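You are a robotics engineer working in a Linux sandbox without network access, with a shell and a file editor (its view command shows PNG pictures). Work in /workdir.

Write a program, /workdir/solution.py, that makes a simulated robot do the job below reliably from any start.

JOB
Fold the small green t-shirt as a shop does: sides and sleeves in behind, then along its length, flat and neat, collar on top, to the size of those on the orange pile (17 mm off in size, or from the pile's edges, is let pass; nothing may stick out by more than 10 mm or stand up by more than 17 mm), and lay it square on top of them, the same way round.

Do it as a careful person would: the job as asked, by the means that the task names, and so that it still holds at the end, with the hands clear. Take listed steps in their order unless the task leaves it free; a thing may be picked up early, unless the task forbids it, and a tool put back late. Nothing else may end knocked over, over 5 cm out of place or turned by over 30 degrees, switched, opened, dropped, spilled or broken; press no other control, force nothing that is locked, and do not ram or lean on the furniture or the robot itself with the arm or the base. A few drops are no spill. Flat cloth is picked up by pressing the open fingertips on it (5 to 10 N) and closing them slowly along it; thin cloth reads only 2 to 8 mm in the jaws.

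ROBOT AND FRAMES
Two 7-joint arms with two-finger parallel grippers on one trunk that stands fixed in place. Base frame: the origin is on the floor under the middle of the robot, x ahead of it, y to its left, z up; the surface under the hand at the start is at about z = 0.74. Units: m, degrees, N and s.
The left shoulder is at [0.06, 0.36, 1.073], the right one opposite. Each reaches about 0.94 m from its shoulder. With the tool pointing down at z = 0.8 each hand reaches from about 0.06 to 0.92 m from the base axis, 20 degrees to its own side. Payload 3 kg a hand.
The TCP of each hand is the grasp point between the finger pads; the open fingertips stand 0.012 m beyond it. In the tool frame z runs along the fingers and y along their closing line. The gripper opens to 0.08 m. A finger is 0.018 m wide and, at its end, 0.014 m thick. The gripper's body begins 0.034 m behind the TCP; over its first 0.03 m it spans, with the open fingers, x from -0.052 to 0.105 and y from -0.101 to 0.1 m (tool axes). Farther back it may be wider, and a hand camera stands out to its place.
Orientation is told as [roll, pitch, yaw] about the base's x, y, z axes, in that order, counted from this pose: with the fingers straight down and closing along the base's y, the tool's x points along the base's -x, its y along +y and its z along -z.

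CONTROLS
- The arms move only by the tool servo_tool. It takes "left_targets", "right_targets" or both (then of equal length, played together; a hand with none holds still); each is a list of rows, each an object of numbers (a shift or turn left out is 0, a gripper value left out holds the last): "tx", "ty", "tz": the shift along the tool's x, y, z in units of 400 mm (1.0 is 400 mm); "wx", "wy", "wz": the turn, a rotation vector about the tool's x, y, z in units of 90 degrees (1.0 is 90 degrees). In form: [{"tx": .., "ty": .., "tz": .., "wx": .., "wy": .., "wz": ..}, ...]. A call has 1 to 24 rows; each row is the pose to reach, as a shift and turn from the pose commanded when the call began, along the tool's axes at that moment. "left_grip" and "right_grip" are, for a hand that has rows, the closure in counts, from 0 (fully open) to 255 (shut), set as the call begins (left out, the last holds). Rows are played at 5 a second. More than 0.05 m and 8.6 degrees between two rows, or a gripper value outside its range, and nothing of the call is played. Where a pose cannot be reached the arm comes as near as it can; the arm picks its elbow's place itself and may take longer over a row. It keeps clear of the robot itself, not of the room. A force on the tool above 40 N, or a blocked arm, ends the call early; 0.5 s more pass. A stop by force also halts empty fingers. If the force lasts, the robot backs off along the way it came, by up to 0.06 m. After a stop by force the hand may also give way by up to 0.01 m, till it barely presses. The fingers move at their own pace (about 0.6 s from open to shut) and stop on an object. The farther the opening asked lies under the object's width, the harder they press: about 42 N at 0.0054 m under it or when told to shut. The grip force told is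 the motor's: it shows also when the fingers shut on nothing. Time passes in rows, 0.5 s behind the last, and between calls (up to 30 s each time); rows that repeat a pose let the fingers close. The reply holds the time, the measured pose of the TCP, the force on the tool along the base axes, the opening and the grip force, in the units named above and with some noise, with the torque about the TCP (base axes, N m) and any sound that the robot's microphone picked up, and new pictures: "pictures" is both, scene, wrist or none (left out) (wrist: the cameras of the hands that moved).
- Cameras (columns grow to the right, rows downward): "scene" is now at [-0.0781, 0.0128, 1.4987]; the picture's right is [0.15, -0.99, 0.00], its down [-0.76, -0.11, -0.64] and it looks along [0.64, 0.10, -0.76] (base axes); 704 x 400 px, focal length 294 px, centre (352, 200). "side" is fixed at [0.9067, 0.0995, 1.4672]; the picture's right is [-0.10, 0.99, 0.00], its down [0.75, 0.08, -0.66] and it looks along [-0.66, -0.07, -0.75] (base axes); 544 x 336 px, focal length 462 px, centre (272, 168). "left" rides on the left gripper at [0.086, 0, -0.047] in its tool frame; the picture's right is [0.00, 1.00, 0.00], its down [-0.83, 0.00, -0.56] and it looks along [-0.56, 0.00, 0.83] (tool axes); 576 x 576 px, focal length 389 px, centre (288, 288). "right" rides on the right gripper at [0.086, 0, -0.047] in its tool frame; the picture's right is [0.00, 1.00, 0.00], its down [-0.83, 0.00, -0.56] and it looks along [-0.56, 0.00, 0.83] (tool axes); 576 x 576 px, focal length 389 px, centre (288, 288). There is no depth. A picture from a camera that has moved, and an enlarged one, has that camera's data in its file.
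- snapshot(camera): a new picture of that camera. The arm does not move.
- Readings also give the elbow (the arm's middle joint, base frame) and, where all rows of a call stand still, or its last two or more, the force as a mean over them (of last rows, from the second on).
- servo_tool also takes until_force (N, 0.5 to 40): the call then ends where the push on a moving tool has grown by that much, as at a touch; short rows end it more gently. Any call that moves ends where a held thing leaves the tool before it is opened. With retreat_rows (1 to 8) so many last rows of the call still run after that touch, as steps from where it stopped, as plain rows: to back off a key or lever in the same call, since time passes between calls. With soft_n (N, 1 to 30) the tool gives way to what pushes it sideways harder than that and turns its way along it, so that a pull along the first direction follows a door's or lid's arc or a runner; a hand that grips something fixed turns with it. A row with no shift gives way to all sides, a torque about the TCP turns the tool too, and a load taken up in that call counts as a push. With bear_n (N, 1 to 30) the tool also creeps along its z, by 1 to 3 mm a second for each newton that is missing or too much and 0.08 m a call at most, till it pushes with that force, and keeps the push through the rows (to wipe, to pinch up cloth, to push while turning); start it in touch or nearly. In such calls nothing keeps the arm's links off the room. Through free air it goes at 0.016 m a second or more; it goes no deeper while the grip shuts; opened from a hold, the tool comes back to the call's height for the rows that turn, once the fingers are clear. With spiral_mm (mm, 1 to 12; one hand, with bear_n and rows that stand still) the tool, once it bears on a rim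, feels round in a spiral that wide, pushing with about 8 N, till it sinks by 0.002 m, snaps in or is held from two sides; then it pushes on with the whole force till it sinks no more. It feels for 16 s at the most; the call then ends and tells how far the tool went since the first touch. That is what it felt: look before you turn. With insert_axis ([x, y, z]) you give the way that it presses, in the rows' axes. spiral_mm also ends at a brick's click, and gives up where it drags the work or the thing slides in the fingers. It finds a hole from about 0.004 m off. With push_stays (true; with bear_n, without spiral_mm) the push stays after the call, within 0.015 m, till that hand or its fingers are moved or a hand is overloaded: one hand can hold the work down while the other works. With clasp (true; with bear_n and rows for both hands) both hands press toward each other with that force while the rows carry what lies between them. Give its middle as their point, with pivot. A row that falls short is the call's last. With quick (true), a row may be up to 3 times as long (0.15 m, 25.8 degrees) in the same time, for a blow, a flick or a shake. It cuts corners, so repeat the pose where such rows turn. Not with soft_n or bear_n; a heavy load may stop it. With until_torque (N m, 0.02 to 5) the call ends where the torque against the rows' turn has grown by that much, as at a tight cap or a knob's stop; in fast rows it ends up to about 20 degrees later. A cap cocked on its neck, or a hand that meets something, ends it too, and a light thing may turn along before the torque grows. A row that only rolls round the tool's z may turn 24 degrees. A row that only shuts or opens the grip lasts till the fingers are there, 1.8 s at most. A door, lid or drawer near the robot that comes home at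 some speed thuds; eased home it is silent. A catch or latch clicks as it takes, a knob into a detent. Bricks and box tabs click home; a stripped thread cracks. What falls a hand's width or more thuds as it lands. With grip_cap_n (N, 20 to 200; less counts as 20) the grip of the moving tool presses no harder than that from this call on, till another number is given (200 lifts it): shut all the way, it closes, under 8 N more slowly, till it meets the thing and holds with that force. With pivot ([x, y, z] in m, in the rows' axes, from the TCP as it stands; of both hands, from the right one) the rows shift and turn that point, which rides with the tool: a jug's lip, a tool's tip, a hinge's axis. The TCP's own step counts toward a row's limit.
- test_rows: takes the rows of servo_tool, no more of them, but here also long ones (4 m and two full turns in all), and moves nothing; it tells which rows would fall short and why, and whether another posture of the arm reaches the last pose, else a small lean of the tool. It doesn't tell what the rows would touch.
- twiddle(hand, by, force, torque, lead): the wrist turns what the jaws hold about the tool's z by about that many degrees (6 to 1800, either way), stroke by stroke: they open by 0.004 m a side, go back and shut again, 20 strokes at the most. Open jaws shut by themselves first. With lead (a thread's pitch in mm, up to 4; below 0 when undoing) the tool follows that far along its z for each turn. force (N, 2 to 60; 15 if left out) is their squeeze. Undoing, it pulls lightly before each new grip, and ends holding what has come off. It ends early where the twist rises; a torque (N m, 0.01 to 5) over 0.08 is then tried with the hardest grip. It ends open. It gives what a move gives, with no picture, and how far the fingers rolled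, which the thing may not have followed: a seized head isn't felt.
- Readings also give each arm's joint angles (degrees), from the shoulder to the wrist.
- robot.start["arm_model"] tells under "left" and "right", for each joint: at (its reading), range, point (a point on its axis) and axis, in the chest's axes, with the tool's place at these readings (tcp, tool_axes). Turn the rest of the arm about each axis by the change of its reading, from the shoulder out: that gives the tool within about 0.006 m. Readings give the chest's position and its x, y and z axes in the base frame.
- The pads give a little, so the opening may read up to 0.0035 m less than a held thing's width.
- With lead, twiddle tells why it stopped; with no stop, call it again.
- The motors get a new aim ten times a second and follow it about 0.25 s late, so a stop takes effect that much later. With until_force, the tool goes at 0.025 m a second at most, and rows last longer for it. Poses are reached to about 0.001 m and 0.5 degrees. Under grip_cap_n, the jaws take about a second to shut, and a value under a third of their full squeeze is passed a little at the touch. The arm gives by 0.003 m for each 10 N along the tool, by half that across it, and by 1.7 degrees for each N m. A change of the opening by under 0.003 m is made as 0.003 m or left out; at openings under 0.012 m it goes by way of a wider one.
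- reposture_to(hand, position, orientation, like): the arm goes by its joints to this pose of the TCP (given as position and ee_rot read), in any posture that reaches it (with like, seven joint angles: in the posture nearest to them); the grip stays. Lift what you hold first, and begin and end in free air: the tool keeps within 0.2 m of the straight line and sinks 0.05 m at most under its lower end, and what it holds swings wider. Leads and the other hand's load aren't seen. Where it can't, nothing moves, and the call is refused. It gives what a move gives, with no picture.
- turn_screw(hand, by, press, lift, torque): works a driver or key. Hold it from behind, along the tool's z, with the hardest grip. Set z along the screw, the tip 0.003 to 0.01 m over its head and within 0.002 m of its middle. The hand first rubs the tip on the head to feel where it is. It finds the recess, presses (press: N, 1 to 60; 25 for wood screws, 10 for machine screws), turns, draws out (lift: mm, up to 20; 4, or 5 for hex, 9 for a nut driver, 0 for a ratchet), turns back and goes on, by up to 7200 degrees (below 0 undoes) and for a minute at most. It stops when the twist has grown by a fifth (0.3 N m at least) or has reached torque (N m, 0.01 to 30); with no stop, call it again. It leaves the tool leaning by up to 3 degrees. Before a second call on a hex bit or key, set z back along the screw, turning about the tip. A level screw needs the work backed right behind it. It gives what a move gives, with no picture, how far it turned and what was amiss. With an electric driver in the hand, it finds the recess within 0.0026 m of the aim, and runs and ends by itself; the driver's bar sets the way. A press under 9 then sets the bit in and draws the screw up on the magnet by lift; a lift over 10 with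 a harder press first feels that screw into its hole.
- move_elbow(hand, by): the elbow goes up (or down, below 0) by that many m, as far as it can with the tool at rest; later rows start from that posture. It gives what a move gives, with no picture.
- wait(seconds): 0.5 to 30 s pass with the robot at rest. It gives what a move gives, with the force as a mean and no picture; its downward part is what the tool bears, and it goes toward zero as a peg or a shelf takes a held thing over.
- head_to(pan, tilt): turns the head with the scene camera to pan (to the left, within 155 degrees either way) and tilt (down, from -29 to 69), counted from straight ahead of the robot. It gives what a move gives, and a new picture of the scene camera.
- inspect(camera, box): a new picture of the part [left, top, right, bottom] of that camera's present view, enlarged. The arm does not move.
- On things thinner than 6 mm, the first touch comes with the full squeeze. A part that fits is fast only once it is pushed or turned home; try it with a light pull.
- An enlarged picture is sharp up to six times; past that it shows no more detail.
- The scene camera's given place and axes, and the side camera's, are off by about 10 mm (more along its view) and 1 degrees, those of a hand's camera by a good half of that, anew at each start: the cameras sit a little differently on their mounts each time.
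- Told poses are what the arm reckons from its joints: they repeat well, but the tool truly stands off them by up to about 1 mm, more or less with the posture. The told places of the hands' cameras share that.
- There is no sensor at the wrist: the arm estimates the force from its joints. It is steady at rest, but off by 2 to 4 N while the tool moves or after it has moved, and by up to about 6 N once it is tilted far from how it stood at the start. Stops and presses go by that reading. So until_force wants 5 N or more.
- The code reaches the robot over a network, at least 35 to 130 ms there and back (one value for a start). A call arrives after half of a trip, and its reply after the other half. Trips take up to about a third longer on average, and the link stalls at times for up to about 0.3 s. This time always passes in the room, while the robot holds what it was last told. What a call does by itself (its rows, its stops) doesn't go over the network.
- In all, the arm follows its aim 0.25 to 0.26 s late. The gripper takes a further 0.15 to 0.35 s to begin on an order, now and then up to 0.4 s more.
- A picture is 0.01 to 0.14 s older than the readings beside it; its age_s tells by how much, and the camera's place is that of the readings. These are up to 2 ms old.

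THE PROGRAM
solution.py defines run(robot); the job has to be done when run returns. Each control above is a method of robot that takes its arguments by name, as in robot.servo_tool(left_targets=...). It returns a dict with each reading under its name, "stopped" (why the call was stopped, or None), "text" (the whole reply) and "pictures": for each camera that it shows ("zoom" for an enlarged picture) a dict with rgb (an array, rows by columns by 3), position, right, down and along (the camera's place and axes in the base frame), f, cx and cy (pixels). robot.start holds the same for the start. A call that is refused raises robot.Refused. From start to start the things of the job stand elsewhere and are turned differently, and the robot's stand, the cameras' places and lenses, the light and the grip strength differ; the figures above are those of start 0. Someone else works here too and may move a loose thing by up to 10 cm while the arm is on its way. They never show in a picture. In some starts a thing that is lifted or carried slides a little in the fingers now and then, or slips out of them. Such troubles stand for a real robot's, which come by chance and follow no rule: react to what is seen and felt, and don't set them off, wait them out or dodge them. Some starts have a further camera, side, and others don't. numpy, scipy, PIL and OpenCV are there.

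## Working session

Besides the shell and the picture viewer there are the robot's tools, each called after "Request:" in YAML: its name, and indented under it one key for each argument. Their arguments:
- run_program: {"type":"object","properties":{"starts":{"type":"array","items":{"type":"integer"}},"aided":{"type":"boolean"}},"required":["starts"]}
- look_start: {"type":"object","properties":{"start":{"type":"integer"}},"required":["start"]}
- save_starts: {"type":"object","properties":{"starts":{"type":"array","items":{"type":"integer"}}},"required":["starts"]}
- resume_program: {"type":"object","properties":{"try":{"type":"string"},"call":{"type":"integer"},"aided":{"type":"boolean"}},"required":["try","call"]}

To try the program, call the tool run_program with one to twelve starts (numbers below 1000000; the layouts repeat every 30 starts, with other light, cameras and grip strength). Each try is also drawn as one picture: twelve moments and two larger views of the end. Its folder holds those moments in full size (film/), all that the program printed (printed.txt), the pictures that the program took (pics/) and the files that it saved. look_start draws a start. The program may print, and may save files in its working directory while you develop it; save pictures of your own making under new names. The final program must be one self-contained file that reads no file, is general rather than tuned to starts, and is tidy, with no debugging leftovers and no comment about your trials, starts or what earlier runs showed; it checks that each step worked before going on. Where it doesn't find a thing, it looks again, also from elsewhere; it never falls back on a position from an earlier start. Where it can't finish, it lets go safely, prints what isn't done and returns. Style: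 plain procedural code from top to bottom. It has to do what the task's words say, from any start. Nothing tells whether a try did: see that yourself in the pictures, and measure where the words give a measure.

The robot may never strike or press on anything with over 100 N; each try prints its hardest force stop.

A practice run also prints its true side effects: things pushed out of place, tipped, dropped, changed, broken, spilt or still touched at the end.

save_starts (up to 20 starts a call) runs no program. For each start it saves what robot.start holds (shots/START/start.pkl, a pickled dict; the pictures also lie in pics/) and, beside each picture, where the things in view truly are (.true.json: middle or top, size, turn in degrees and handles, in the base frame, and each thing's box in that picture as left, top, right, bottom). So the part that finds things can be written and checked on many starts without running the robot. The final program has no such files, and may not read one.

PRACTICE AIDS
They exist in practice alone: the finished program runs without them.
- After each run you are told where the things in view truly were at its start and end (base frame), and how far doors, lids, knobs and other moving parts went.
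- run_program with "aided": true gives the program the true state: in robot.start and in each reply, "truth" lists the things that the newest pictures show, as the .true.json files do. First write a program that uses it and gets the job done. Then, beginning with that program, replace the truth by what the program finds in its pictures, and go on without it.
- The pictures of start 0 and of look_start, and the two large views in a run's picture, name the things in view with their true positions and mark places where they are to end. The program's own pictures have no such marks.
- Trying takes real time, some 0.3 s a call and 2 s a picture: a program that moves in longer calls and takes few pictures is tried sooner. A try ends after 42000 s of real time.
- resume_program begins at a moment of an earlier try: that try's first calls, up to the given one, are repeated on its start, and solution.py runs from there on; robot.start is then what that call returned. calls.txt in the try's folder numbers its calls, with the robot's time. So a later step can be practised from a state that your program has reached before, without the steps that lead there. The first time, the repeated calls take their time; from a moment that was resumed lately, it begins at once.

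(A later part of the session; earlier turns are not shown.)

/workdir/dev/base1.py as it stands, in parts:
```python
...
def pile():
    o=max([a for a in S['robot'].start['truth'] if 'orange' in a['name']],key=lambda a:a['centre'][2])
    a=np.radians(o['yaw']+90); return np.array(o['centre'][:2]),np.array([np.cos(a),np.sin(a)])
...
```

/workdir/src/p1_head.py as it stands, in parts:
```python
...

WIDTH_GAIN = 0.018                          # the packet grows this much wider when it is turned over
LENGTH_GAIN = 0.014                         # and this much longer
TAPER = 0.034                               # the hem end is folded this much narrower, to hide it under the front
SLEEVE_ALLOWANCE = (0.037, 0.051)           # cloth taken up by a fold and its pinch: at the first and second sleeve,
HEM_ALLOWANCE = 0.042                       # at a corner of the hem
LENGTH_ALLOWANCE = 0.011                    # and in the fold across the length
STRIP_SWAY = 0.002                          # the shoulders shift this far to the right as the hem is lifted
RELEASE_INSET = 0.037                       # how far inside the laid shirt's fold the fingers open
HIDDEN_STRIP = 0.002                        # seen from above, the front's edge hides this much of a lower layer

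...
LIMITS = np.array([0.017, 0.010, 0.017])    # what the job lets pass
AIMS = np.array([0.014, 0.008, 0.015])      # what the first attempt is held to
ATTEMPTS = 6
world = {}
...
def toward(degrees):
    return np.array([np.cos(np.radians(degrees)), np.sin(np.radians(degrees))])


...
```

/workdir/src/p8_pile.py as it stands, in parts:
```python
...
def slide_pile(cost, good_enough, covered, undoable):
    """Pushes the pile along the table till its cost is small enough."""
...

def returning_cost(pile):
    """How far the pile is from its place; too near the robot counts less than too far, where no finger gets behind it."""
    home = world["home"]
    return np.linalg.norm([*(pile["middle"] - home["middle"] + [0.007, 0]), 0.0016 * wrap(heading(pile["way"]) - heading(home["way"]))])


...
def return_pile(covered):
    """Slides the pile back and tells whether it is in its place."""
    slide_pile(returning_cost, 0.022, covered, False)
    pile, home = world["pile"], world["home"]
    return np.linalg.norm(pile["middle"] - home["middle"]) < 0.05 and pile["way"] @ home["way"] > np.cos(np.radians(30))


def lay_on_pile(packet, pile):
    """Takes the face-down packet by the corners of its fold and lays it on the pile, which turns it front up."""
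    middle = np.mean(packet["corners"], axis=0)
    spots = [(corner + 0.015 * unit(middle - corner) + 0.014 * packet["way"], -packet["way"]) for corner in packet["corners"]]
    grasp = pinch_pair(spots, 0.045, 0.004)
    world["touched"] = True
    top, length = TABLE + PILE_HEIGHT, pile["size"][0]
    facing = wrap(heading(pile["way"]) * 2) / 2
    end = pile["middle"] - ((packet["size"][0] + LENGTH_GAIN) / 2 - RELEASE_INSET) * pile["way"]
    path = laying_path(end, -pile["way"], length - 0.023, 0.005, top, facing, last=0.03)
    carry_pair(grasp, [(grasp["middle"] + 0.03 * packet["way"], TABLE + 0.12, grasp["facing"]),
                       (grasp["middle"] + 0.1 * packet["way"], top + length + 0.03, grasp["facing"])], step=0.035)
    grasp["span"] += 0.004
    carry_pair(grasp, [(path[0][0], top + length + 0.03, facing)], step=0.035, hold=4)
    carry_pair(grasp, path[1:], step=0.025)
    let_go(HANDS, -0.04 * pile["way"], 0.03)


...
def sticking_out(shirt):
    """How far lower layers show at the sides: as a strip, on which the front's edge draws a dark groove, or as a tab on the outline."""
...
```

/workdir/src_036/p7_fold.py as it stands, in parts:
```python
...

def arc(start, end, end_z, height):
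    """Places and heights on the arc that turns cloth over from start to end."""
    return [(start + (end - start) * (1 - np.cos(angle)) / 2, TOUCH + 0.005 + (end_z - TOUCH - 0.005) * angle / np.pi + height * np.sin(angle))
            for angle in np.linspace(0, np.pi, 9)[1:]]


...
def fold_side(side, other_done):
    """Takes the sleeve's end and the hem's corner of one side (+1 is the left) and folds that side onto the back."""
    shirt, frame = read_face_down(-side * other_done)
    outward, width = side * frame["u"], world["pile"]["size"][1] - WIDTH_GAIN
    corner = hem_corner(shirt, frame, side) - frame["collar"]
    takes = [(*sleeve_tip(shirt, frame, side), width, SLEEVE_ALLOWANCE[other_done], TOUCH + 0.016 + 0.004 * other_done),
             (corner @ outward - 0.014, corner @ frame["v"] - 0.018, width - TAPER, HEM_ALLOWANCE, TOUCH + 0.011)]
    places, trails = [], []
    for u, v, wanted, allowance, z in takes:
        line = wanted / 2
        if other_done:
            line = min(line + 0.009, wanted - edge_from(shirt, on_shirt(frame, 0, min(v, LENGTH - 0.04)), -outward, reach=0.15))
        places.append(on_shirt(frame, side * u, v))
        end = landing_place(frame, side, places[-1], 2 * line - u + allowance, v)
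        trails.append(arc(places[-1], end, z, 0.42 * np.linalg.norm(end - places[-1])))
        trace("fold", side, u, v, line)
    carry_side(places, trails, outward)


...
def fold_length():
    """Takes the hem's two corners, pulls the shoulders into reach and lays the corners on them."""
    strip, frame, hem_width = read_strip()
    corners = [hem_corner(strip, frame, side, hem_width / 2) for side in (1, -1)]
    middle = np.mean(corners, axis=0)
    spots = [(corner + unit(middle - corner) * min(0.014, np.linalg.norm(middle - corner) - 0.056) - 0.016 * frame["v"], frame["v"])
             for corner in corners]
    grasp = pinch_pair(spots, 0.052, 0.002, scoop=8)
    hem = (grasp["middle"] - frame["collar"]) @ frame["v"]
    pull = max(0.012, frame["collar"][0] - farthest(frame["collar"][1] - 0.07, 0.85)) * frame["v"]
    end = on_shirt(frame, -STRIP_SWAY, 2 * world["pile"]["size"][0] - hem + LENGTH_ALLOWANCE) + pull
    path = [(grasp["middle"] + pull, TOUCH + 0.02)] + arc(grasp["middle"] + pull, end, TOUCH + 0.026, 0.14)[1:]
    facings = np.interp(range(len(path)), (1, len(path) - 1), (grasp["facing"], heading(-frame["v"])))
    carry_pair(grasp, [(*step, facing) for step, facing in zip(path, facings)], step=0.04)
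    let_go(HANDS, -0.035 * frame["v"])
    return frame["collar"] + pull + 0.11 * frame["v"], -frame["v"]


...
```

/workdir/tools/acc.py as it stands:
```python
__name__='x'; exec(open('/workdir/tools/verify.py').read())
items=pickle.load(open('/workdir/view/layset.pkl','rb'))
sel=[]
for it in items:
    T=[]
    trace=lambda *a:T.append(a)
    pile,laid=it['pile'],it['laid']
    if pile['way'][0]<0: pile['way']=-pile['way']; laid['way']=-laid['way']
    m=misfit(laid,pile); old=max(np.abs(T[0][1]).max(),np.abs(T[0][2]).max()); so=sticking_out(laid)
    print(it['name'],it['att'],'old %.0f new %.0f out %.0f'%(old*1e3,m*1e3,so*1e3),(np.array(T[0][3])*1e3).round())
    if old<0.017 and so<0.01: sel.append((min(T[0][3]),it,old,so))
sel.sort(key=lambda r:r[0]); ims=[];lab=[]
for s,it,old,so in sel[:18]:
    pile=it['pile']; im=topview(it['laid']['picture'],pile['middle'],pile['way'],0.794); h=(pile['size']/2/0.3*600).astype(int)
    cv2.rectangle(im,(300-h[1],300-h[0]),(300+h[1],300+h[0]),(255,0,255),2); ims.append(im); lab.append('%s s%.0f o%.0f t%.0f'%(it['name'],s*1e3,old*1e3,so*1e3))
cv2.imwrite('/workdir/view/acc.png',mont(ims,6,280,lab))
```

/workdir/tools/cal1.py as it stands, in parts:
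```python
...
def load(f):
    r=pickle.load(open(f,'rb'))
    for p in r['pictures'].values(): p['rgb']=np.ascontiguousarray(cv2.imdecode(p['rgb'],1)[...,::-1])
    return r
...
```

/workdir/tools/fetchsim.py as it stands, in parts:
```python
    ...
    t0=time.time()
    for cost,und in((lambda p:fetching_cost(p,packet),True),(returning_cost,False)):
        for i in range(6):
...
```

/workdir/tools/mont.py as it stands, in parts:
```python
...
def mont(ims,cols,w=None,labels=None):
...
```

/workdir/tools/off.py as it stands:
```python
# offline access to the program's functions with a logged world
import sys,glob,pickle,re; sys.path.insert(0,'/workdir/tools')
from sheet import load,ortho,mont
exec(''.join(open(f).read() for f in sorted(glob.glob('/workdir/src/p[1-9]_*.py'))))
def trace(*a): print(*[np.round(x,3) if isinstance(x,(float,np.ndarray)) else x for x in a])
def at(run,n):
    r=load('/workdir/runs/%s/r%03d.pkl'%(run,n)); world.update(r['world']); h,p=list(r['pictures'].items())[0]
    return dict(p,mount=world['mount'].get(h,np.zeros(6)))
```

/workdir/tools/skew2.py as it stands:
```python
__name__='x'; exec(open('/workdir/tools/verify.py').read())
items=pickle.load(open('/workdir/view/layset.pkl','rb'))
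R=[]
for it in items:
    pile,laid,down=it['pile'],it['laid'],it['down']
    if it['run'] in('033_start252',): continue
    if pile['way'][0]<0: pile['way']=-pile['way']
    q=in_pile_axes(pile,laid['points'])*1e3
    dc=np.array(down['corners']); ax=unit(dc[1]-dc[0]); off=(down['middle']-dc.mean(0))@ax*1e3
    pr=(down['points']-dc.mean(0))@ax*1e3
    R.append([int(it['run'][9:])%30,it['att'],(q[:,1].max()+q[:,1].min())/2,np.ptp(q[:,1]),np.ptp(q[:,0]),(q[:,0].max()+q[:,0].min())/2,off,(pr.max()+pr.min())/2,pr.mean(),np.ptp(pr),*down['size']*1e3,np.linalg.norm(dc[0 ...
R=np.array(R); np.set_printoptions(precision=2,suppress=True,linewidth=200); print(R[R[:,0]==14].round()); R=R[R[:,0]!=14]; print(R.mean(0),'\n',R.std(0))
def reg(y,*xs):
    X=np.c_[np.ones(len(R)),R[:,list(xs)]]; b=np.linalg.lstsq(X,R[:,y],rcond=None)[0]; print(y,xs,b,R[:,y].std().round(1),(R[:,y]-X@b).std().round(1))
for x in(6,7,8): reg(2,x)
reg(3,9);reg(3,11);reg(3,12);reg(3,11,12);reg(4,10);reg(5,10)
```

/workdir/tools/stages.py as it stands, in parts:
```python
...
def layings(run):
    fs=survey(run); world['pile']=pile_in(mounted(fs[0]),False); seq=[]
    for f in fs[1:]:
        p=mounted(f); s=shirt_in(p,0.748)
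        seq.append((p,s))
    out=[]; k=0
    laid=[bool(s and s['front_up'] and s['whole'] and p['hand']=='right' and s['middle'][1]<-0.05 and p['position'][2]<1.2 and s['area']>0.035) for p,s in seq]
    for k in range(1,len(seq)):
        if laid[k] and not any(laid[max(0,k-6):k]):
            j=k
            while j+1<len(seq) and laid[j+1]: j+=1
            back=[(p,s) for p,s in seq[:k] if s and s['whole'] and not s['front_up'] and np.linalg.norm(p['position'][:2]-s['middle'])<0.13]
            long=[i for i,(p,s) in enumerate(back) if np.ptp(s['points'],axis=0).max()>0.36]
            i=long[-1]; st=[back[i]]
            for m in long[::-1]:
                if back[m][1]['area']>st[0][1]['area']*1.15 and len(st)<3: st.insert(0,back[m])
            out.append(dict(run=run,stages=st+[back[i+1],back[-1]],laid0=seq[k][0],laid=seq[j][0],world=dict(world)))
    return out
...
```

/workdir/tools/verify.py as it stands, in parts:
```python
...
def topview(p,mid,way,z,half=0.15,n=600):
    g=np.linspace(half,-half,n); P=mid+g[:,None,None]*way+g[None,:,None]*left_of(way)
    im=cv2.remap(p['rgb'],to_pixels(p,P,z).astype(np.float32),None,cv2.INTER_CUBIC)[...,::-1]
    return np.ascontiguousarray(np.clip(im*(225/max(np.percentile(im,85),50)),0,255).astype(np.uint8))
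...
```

View /workdir/view/one.png

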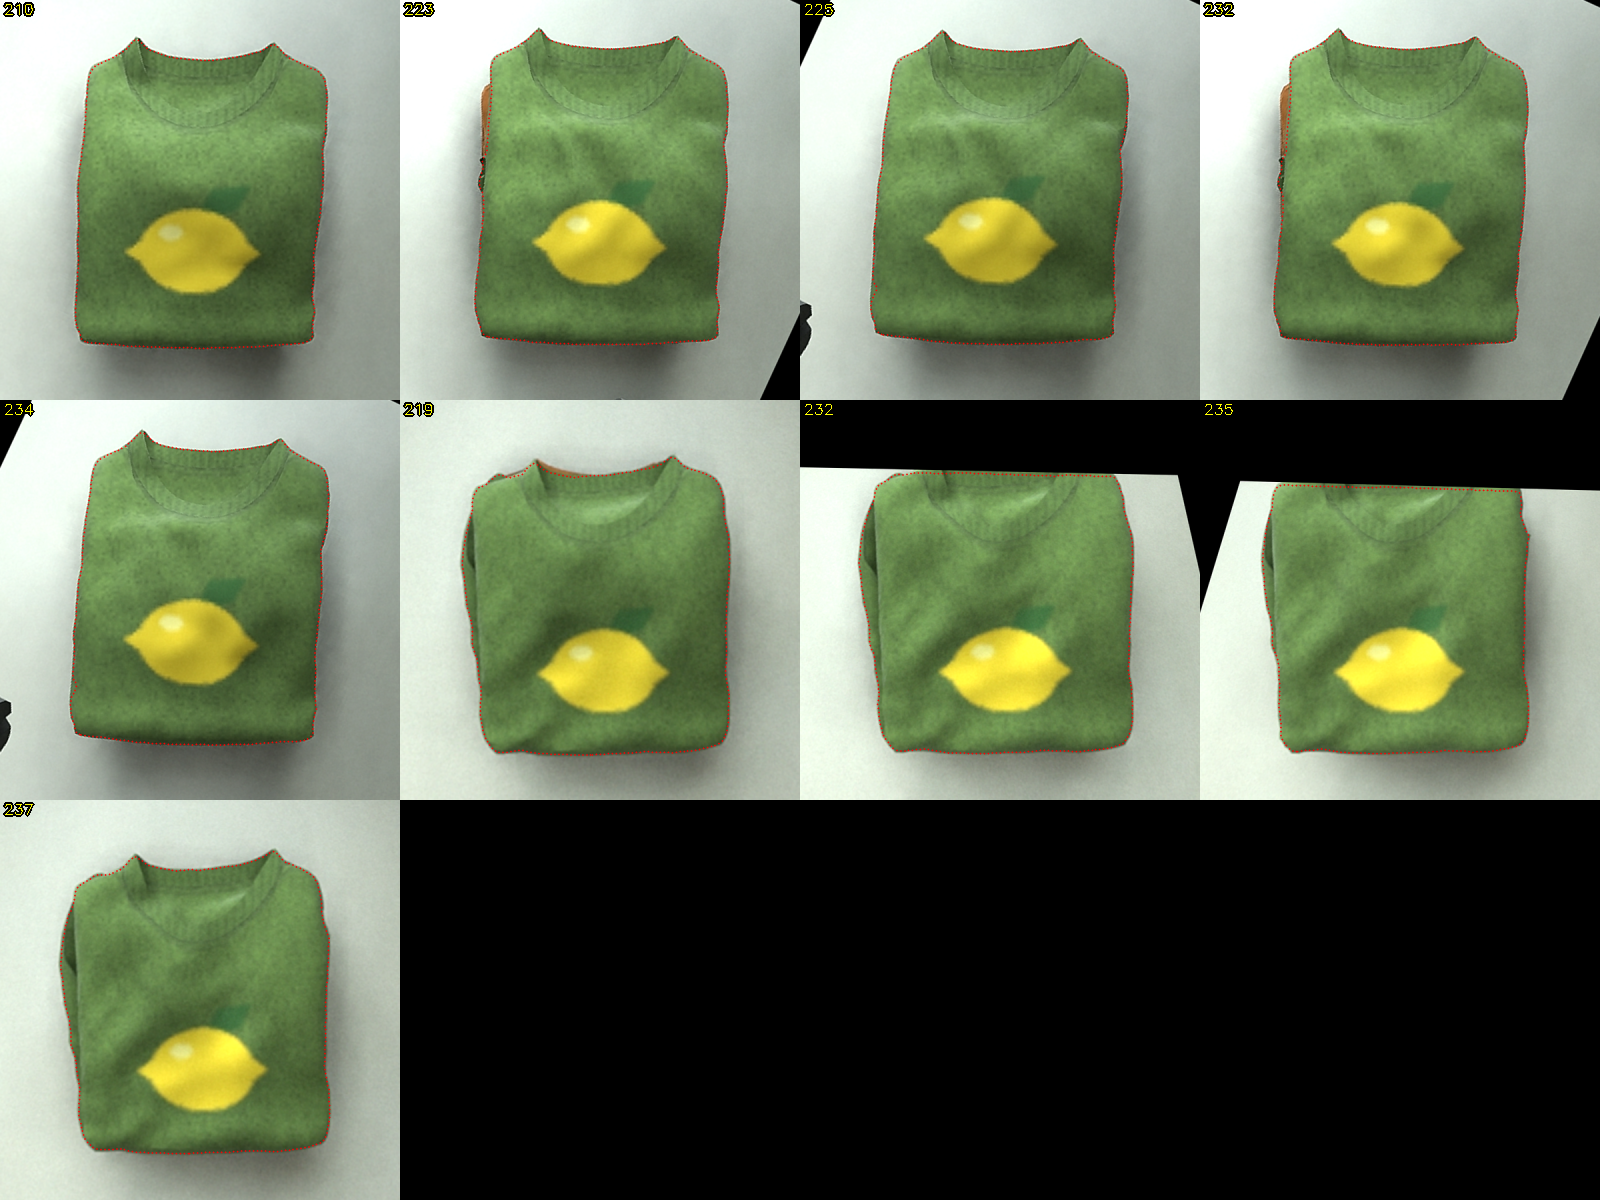

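```bash
cd /workdir && python - <<'E'
s=open('tools/stages.py').read()
s=s.replace("while j+1<len(seq) and laid[j+1]: j+=1","j+=1\n            while j+1<len(seq) and seq[j][0]['position'][2]<1.14: j+=1\n            j=min(j,len(seq)-1)\n            if not laid[j]: j=k").replace("not any(laid[max(0,k-6):k])","not any(laid[max(0,k-8):k])")
open('tools/stages.py','w').write(s)
import pickle
I=pickle.load(open('view/layset.pkl','rb')); pickle.dump([i for i in I if i['run'][:3] not in('035','036')],open('view/layset.pkl','wb'))
E
rm view/cache_03*.pkl; (python tools/stages.py view/st.png '035_*' 200 & python tools/stages.py view/st2.png '036_*' 200; wait); python tools/layset.py; python tools/skew2.py | tail -12; python tools/skew.py '03[356]' | tail -4;  python tools/acc.py | tail -42
```

```text
83
 [ 14.   4. -10. 207. 226.   7.   3.   2.   4. 182. 213. 182. 184.]]
[ 13.1    1.34  -0.94 190.9  229.87   1.7    0.22   0.26  -0.71 182.28 215.6  179.16 173.54] 
 [8.24 0.6  4.77 6.85 4.77 3.24 5.4  4.53 4.36 6.38 4.29 5.8  5.33]
2 (6,) [-1.02  0.38] 4.8 4.3
2 (7,) [-1.06  0.45] 4.8 4.3
2 (8,) [-0.55  0.55] 4.8 4.1
3 (9,) [97.76  0.51] 6.8 6.0
3 (11,) [89.26  0.57] 6.8 6.0
3 (12,) [116.35   0.43] 6.8 6.5
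3 (11, 12) [92.35  0.61 -0.06] 6.8 6.0
4 (10,) [105.85   0.58] 4.8 4.1
5 (10,) [ 3.85 -0.01] 3.2 3.2
first 31 [  0.3   1.1  -1.5 179.8 182.2  -2.1 171.4   6.6 113.2 117.8 191.   -3.1] 
     sd [1.7 2.3 6.8 5.1 6.9 7.4 5.5 3.4 3.4 5.1 6.3 3.1]
later 15 [ -1.5  -1.   -8.4 174.7 177.1  -3.3 167.4  10.7 112.4 116.4 189.8  -1.5] 
     sd [2.3 2.8 7.7 5.8 9.6 6.7 7.1 7.  2.8 3.4 6.3 3.8]
1020:225 1 old 7 new 7 out 5 [10.  1. 11.  0.]
1021:215 1 old 15 new 15 out 5 [ 19. -11.  10.  -2.]
1021:474 2 old 9 new 9 out 5 [-3. 13. -0.  2.]
1022:238 1 old 11 new 11 out 5 [-2. 16. -1.  6.]
1023:263 1 old 6 new 7 out 12 [ 5. -1.  3. -7.]
1023:575 2 old 5 new 10 out 19 [ -5.   6. -10.  -2.]
1023:830 3 old 11 new 11 out 15 [-3. 16. -2.  4.]
1024:225 1 old 12 new 12 out 6 [13.  8.  9.  0.]
1025:257 1 old 15 new 15 out 10 [ 4. 10.  3.  5.]
1025:517 2 old 16 new 16 out 26 [ 3. 14. -1. -5.]
1025:754 3 old 6 new 6 out 4 [-1.  9.  6. -2.]
1026:243 1 old 10 new 10 out 5 [-3.  3.  0. -2.]
1027:218 1 old 8 new 8 out 3 [2. 8. 3. 3.]
1028:234 1 old 15 new 15 out 5 [-6.  5. -4.  3.]
1028:521 2 old 11 new 11 out 4 [ 5. -8.  2. -3.]
1029:220 1 old 4 new 6 out 8 [ 8. -6.  1. -4.]
1030:229 1 old 7 new 7 out 4 [ 5.  2.  2. -2.]
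1031:224 1 old 17 new 17 out 5 [12.  2.  2. -2.]
1031:492 2 old 4 new 5 out 14 [-3.  0.  3. -5.]
1031:751 3 old 11 new 11 out 5 [-6.  2. -8. -2.]
1032:228 1 old 7 new 7 out 4 [ 0. 11.  2.  2.]
1033:224 1 old 7 new 7 out 4 [-4.  6.  3.  3.]
1034:322 1 old 17 new 17 out 5 [-0. 20.  6.  6.]
1034:1058 2 old 29 new 29 out 8 [ 3. 27. 10. 12.]
1034:1490 3 old 23 new 23 out 7 [-9. 25.  6. 10.]
1034:1821 4 old 20 new 20 out 8 [ 2. 25.  4.  4.]
1035:247 1 old 10 new 10 out 8 [13. -2.  4. -4.]
1036:237 1 old 11 new 11 out 12 [10.  2.  1.  6.]
1036:522 2 old 7 new 7 out 14 [-4. 12. -2. -2.]
1036:821 3 old 13 new 19 out 9 [-19.  16.  -8.   1.]
1037:236 1 old 14 new 14 out 5 [-6.  6.  4. -2.]
1037:498 2 old 7 new 7 out 4 [-0. 11. -0.  3.]
1038:232 1 old 6 new 6 out 10 [ 9.  5. -1. -1.]
1038:520 2 old 5 new 5 out 5 [-5.  8.  1.  2.]
1039:269 1 old 15 new 15 out 4 [-0.  8.  0. -1.]
1039:551 2 old 14 new 14 out 5 [-9. 11. -6.  3.]
1040:250 1 old 9 new 9 out 4 [ 3.  2.  7. -0.]
1041:273 1 old 11 new 11 out 6 [ 2.  5.  2. -2.]
1042:244 1 old 4 new 4 out 5 [ 4.  0. -1. -1.]
1043:234 1 old 12 new 12 out 15 [ 1. 17. -2.  2.]
1043:798 2 old 6 new 6 out 23 [7. 7. 0. 4.]
1043:995 3 old 9 new 9 out 9 [10.  8.  1.  4.]
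```

```bash
cd /workdir && cat > tools/one.py <<'E'
__name__='x'; exec(open('/workdir/tools/verify.py').read())
items=pickle.load(open('/workdir/view/layset.pkl','rb'))
ims=[];lab=[]
for it in items:
    s=it['laid']
    if s['way'][0]<0: s['way']=-s['way']
    so=sticking_out(s)
    if 0.0068<so<0.0115:
        im=topview(s['picture'],s['middle'],s['way'],0.794,0.125,500)
        for k in range(0,500,20): cv2.line(im,(k,0),(k,8),(0,0,255)); cv2.line(im,(k,250),(k,254),(0,0,255))
        ims.append(im); lab.append('%s %.1f'%(it['name'],so*1e3))
cv2.imwrite('/workdir/view/one.png',mont(ims[-12:],4,450,lab[-12:]))
E
python tools/one.py
```

```text
(no output)
```

View /workdir/view/one.png

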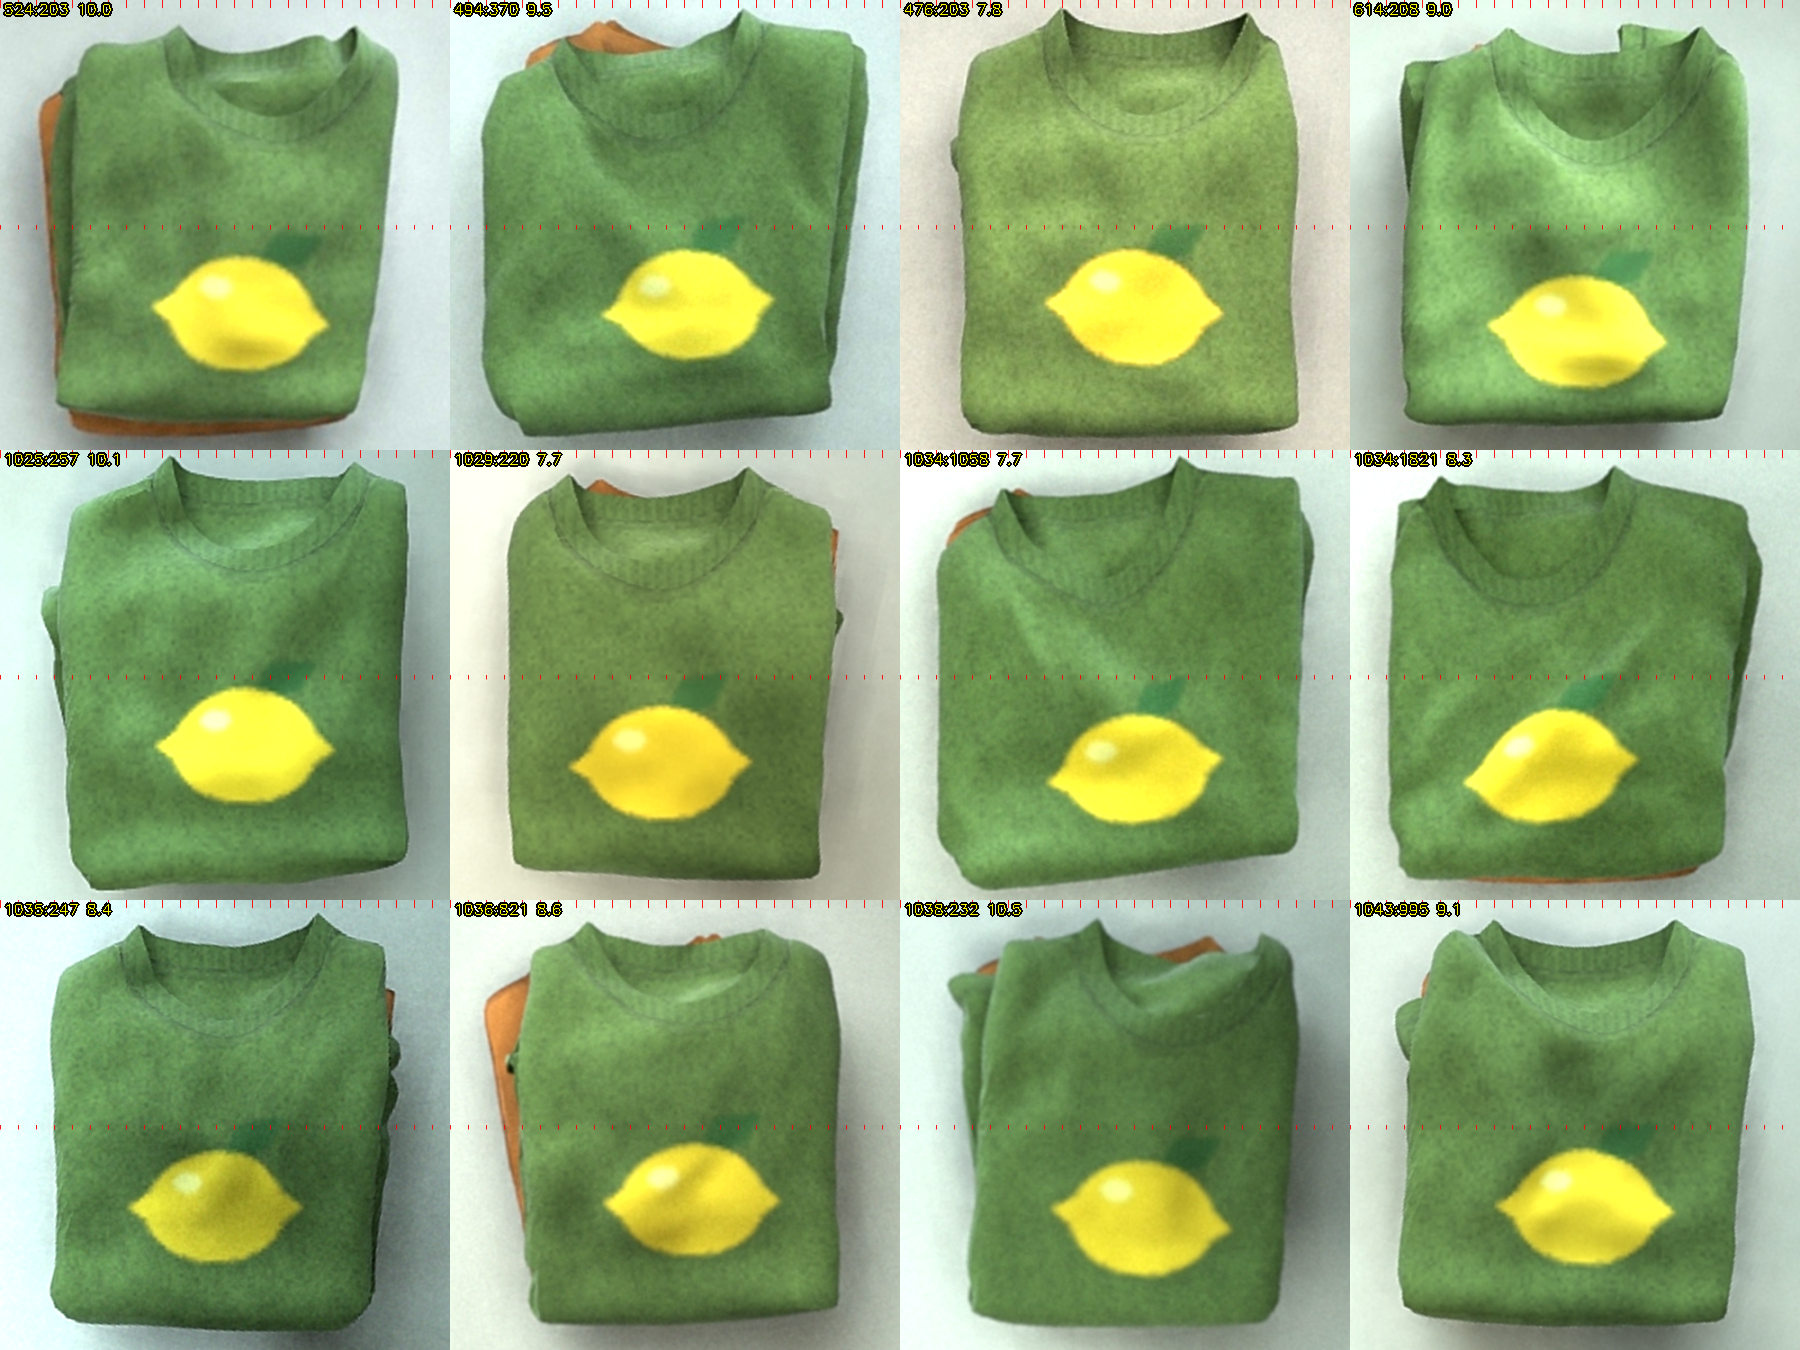

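```bash
cd /workdir && python - <<'E'
def sub(f,a,b):
    s=open(f).read(); assert s.count(a)==1,(f,a); open(f,'w').write(s.replace(a,b))
h='src/p1_head.py'
sub(h,'WIDTH_GAIN = 0.018 ','WIDTH_GAIN = 0.019 ')
sub(h,'LENGTH_GAIN = 0.014 ','LENGTH_GAIN = 0.015 ')
sub(h,'TAPER = 0.034 ','TAPER = 0.036 ')
sub(h,'LENGTH_ALLOWANCE = 0.011 ','LENGTH_ALLOWANCE = 0.009 ')
sub(h,'RELEASE_INSET = 0.037 ','RELEASE_INSET = 0.036 ')
sub(h,'HIDDEN_STRIP = 0.002 ','HIDDEN_STRIP = 0.003 ')
sub(h,'AIMS = np.array([0.014, 0.008, 0.015])','AIMS = np.array([0.014, 0.009, 0.015])')
sub(h,'RELEASE_INSET =',"FAR_SLACK = 0.007                           # at arm's length the packet comes out this much wider, shorter and farther right\nRELEASE_INSET =")
f='src/p7_fold.py'
sub(f,'def arc(start','''def far_slack():
    return np.interp(world["pile"]["middle"][0], (0.70, 0.78), (0, FAR_SLACK))


def arc(start''')
sub(f,'world["pile"]["size"][1] - WIDTH_GAIN\n','world["pile"]["size"][1] - WIDTH_GAIN - far_slack()\n')
sub(f,'hem + LENGTH_ALLOWANCE)','hem + LENGTH_ALLOWANCE + far_slack())')
p='src/p8_pile.py'
sub(p,'''def returning_cost(pile):
    """How far the pile is from its place; too near the robot counts less than too far, where no finger gets behind it."""''','''def returning_cost(pile, short):
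    """How far the pile is from a spot a little short of its place: too far out, no finger gets behind it."""''')
sub(p,'+ [0.007, 0])','+ [short, 0])')
sub(p,'slide_pile(returning_cost, 0.022, covered, False)','slide_pile(lambda pile: returning_cost(pile, 0.007 + (0 if covered else 1.5 * far_slack())), 0.022, covered, False)')
sub(p,'''    end = pile["middle"] - ((packet["size"][0] + LENGTH_GAIN) / 2 - RELEASE_INSET) * pile["way"]
''','''    skew = (packet["points"].mean(axis=0) - middle) @ toward(grasp["facing"] + 90)
    aim = pile["middle"] + (far_slack() - skew / 2) * toward(facing + 90)
    end = aim - ((packet["size"][0] + LENGTH_GAIN) / 2 - RELEASE_INSET) * pile["way"]
''')
E
sed -i 's/(returning_cost,False)/(lambda p:returning_cost(p,0.007),False)/' tools/fetchsim.py; ./final.sh; cat tools/dry.py | head -80
```

```text
unused globals set()
 1385  8750 69546 solution.py
6df89fd3eb264378a504002f54c339ed  solution.py
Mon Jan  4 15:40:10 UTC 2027
# dry.py [dx dy]: runs every step on a kinematic stand-in for all 30 layouts and lists poses out of reach and setbacks
import os,sys,json,time,io,contextlib; sys.path.insert(0,'/workdir/tools')
exec(open('/workdir/tools/off.py').read())
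def trace(*a): pass
edges={}
for d in glob.glob('/workdir/runs/0[12]*_start*'):
    try: m=re.findall(r'survey \w+ \d+ (\[\S*\])',open(d+'/log.txt').read())
    except: continue
    if m: edges[int(d.split('start')[1])%30]=eval(m[-1])[6]
S={}
class Fake:
    class Refused(Exception): pass
    def __init__(s):
        s.p={h:PARK[h][:3].copy() for h in HANDS}; s.R={h:tool_axes(PARK[h]) for h in HANDS}; s.w={h:0.08 for h in HANDS}; s.start=s.rd()
    def rd(s,stopped=None):
        r={'stopped':stopped,'text':'every row is in reach','time':0,'pictures':{h:{} for h in HANDS}}
        for h in HANDS:
            r[h+'_position']=s.p[h]; r[h+'_ee_rot']=Rotation.from_matrix(s.R[h]@FINGERS_DOWN).as_euler('xyz',degrees=True); r[h+'_grip_width']=s.w[h]; r[h+'_joint angles']=[0]*7
        return r
    def servo_tool(s,**k):
        for h in HANDS:
            if h+'_targets' not in k: continue
            if h+'_grip' in k: s.w[h]=max(0.005*('bear_n' in k or 'HOOK' in os.environ),0.08*(1-k[h+'_grip']/255))
            p0,R0=s.p[h],s.R[h]; rows=k[h+'_targets']
            if k.get('until_force')==5: rows=rows[:max(1,int(len(rows)*0.8))]
            for r in rows:
                p=p0+R0@np.array([r['tx'],r['ty'],r['tz']])*0.4; R=R0@Rotation.from_rotvec(np.array([r['wx'],r['wy'],r['wz']])*90,degrees=True).as_matrix()
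                f=R[:,2]; fl=p-0.207*f; ho=SHOULDER[h]-fl; d=np.linalg.norm(fl+0.088*unit(ho-(ho@f)*f)-SHOULDER[h])
                lean=np.degrees(np.arccos(-f[2].clip(-1,1)))
                if d>S['far'][0]: S['far']=(d,h,p.round(2))
                if 0<s.w[h]<0.01: S['lean']=max(S['lean'],lean)
            s.p[h],s.R[h]=p,R
        return s.rd()
    def reposture_to(s,hand,**k): s.p[hand]=PARK[hand][:3].copy(); s.R[hand]=tool_axes(PARK[hand]); return s.rd()
    def test_rows(s,**k): return s.rd()
    def snapshot(s,**k): return s.rd()
def patch(poly):
    m=np.zeros(MAP_SHAPE,np.uint8); cv2.fillPoly(m,[np.round((poly-MAP_ORIGIN)/CELL)[:,::-1].astype(np.int32)],1)
    return dict(biggest_patch(m,np.ones(MAP_SHAPE,bool)),front_up=False)
def flat(collar,v,lim=(1,1),length=1):
    u=left_of(v)*np.sign(left_of(v)[1]); o=np.vstack([HALF_OUTLINE,HALF_OUTLINE[-2:0:-1]*[-1,1]]); o[:,0]=o[:,0].clip(-lim[0],lim[1]); o[:,1]=o[:,1].clip(0,length)
    if lim[0]<1 and length==1: o[o[:,1]>0.4,0]*=0.84
    return patch(collar+o@np.array([u,v])),{'collar':collar,'u':u,'v':v}
def find_shirt(guess,z=0,height=0.52):
    look_down('left' if guess[1]>0 else 'right',guess,height); return S['shirt']
def shirt_in(p,z):
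    r=pose_of('right')[:2]; return patch(r+np.array([[-.05,.1],[.05,.1],[.05,.33],[0,.38],[-.05,.33]]))
def find_pile(covered=False):
    look_down('right',world['pile']['middle'],0.5); return world['pile']
def pile_in(*a): return None
def read_face_down(f=0): return find_shirt(work_line()+[0.21,0]),S['frame']
def step(name,fn):
    S.update(far=(0,),lean=0); msg=''; r=None
    try: r=fn()
    except Setback as e:
        if 'NOMAIN' in globals(): import traceback; print(name,[f.name for f in traceback.extract_tb(e.__traceback__)][3:],pose_of('left').round(3),pose_of('right').round(3))
        msg=str(e); world['robot'].__init__(); world['reading']=world['robot'].start; world['yaw']={h:PARK[h][3] for h in HANDS}
    if S['far'][0]>WRIST_FAR+0.024 or msg or S['lean']>66: S['o']+=' | %s: %s %s lean%d'%(name,msg,'%.3f %s %s'%S['far'] if S['far'][0]>WRIST_FAR+0.024 else '',S['lean'])
    return r
D=np.array([float(a) for a in sys.argv[1:3]]) if len(sys.argv)>2 else np.zeros(2)
E=np.array([float(a) for a in sys.argv[3:5]]) if len(sys.argv)>4 else np.zeros(2)
def one(k):
    t=[t for t in json.load(open('/workdir/shots/%d/pics/000_scene.true.json'%k))['things'] if 'orange' in t['name']]; t=max(t,key=lambda t:t['centre'][2])
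    rb=Fake(); world.update(robot=rb,reading=rb.start,touched=False,allowed=np.ones(3),yaw={h:PARK[h][3] for h in HANDS},mount={h:0 for h in HANDS})
    world['edge']=(edges.get(k,t['centre'][0]-0.25),0)
    world['pile']=world['home']=dict(middle=np.array(t['centre'][:2])+D,way=toward(t['yaw']+90),size=np.array([0.2255,0.187]))
    S['o']=''
    wl=work_line()+E; S['o']='%2d e%.2f wl%s'%(k,world['edge'][0],wl.round(2))+S['o']; X=np.array([1.0,0])
    def go(name,shirt,fn):
        S['shirt'],S['frame']=shirt
        return step(name,lambda:(find_shirt(work_middle()+[0.04,0]),fn(*shirt))[1])
    home=flat(wl+[LENGTH,0],-X)
    go('ends',home,lambda s,f:shake_out(s,0))
    go('shoulders',flat(wl+[0.0,0],X),hold_by_shoulders)
    go('hemfar',flat(np.array([max(0.335+wl[1]/3,world['edge'][0]-0.06)+0.345-LENGTH,wl[1]]),X),hold_by_hem)
    go('hemnear',home,hold_by_hem)
    go('turn',home,turn_over)
    for side in (1,-1): go('brush%d'%side,home,lambda s,f:brush_sleeve(f,side))
    go('foldL',home,lambda s,f:fold_side(1,False))
    go('foldR',flat(wl+[LENGTH,0],-X,(1,0.087)),lambda s,f:fold_side(-1,True))
```

```bash
cd /workdir && timeout 560 python tools/dry.py 2>&1 | cut -c1-220; cp -r src src_037; cp solution.py solution_037.py
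```

```text
11 e0.42 wl[0.46 0.13] | brush-1: a sleeve lies out of reach  lean0
19 e0.42 wl[0.46 0.05] | return:  0.710 right [ 0.78 -0.22  0.76] lean0
```

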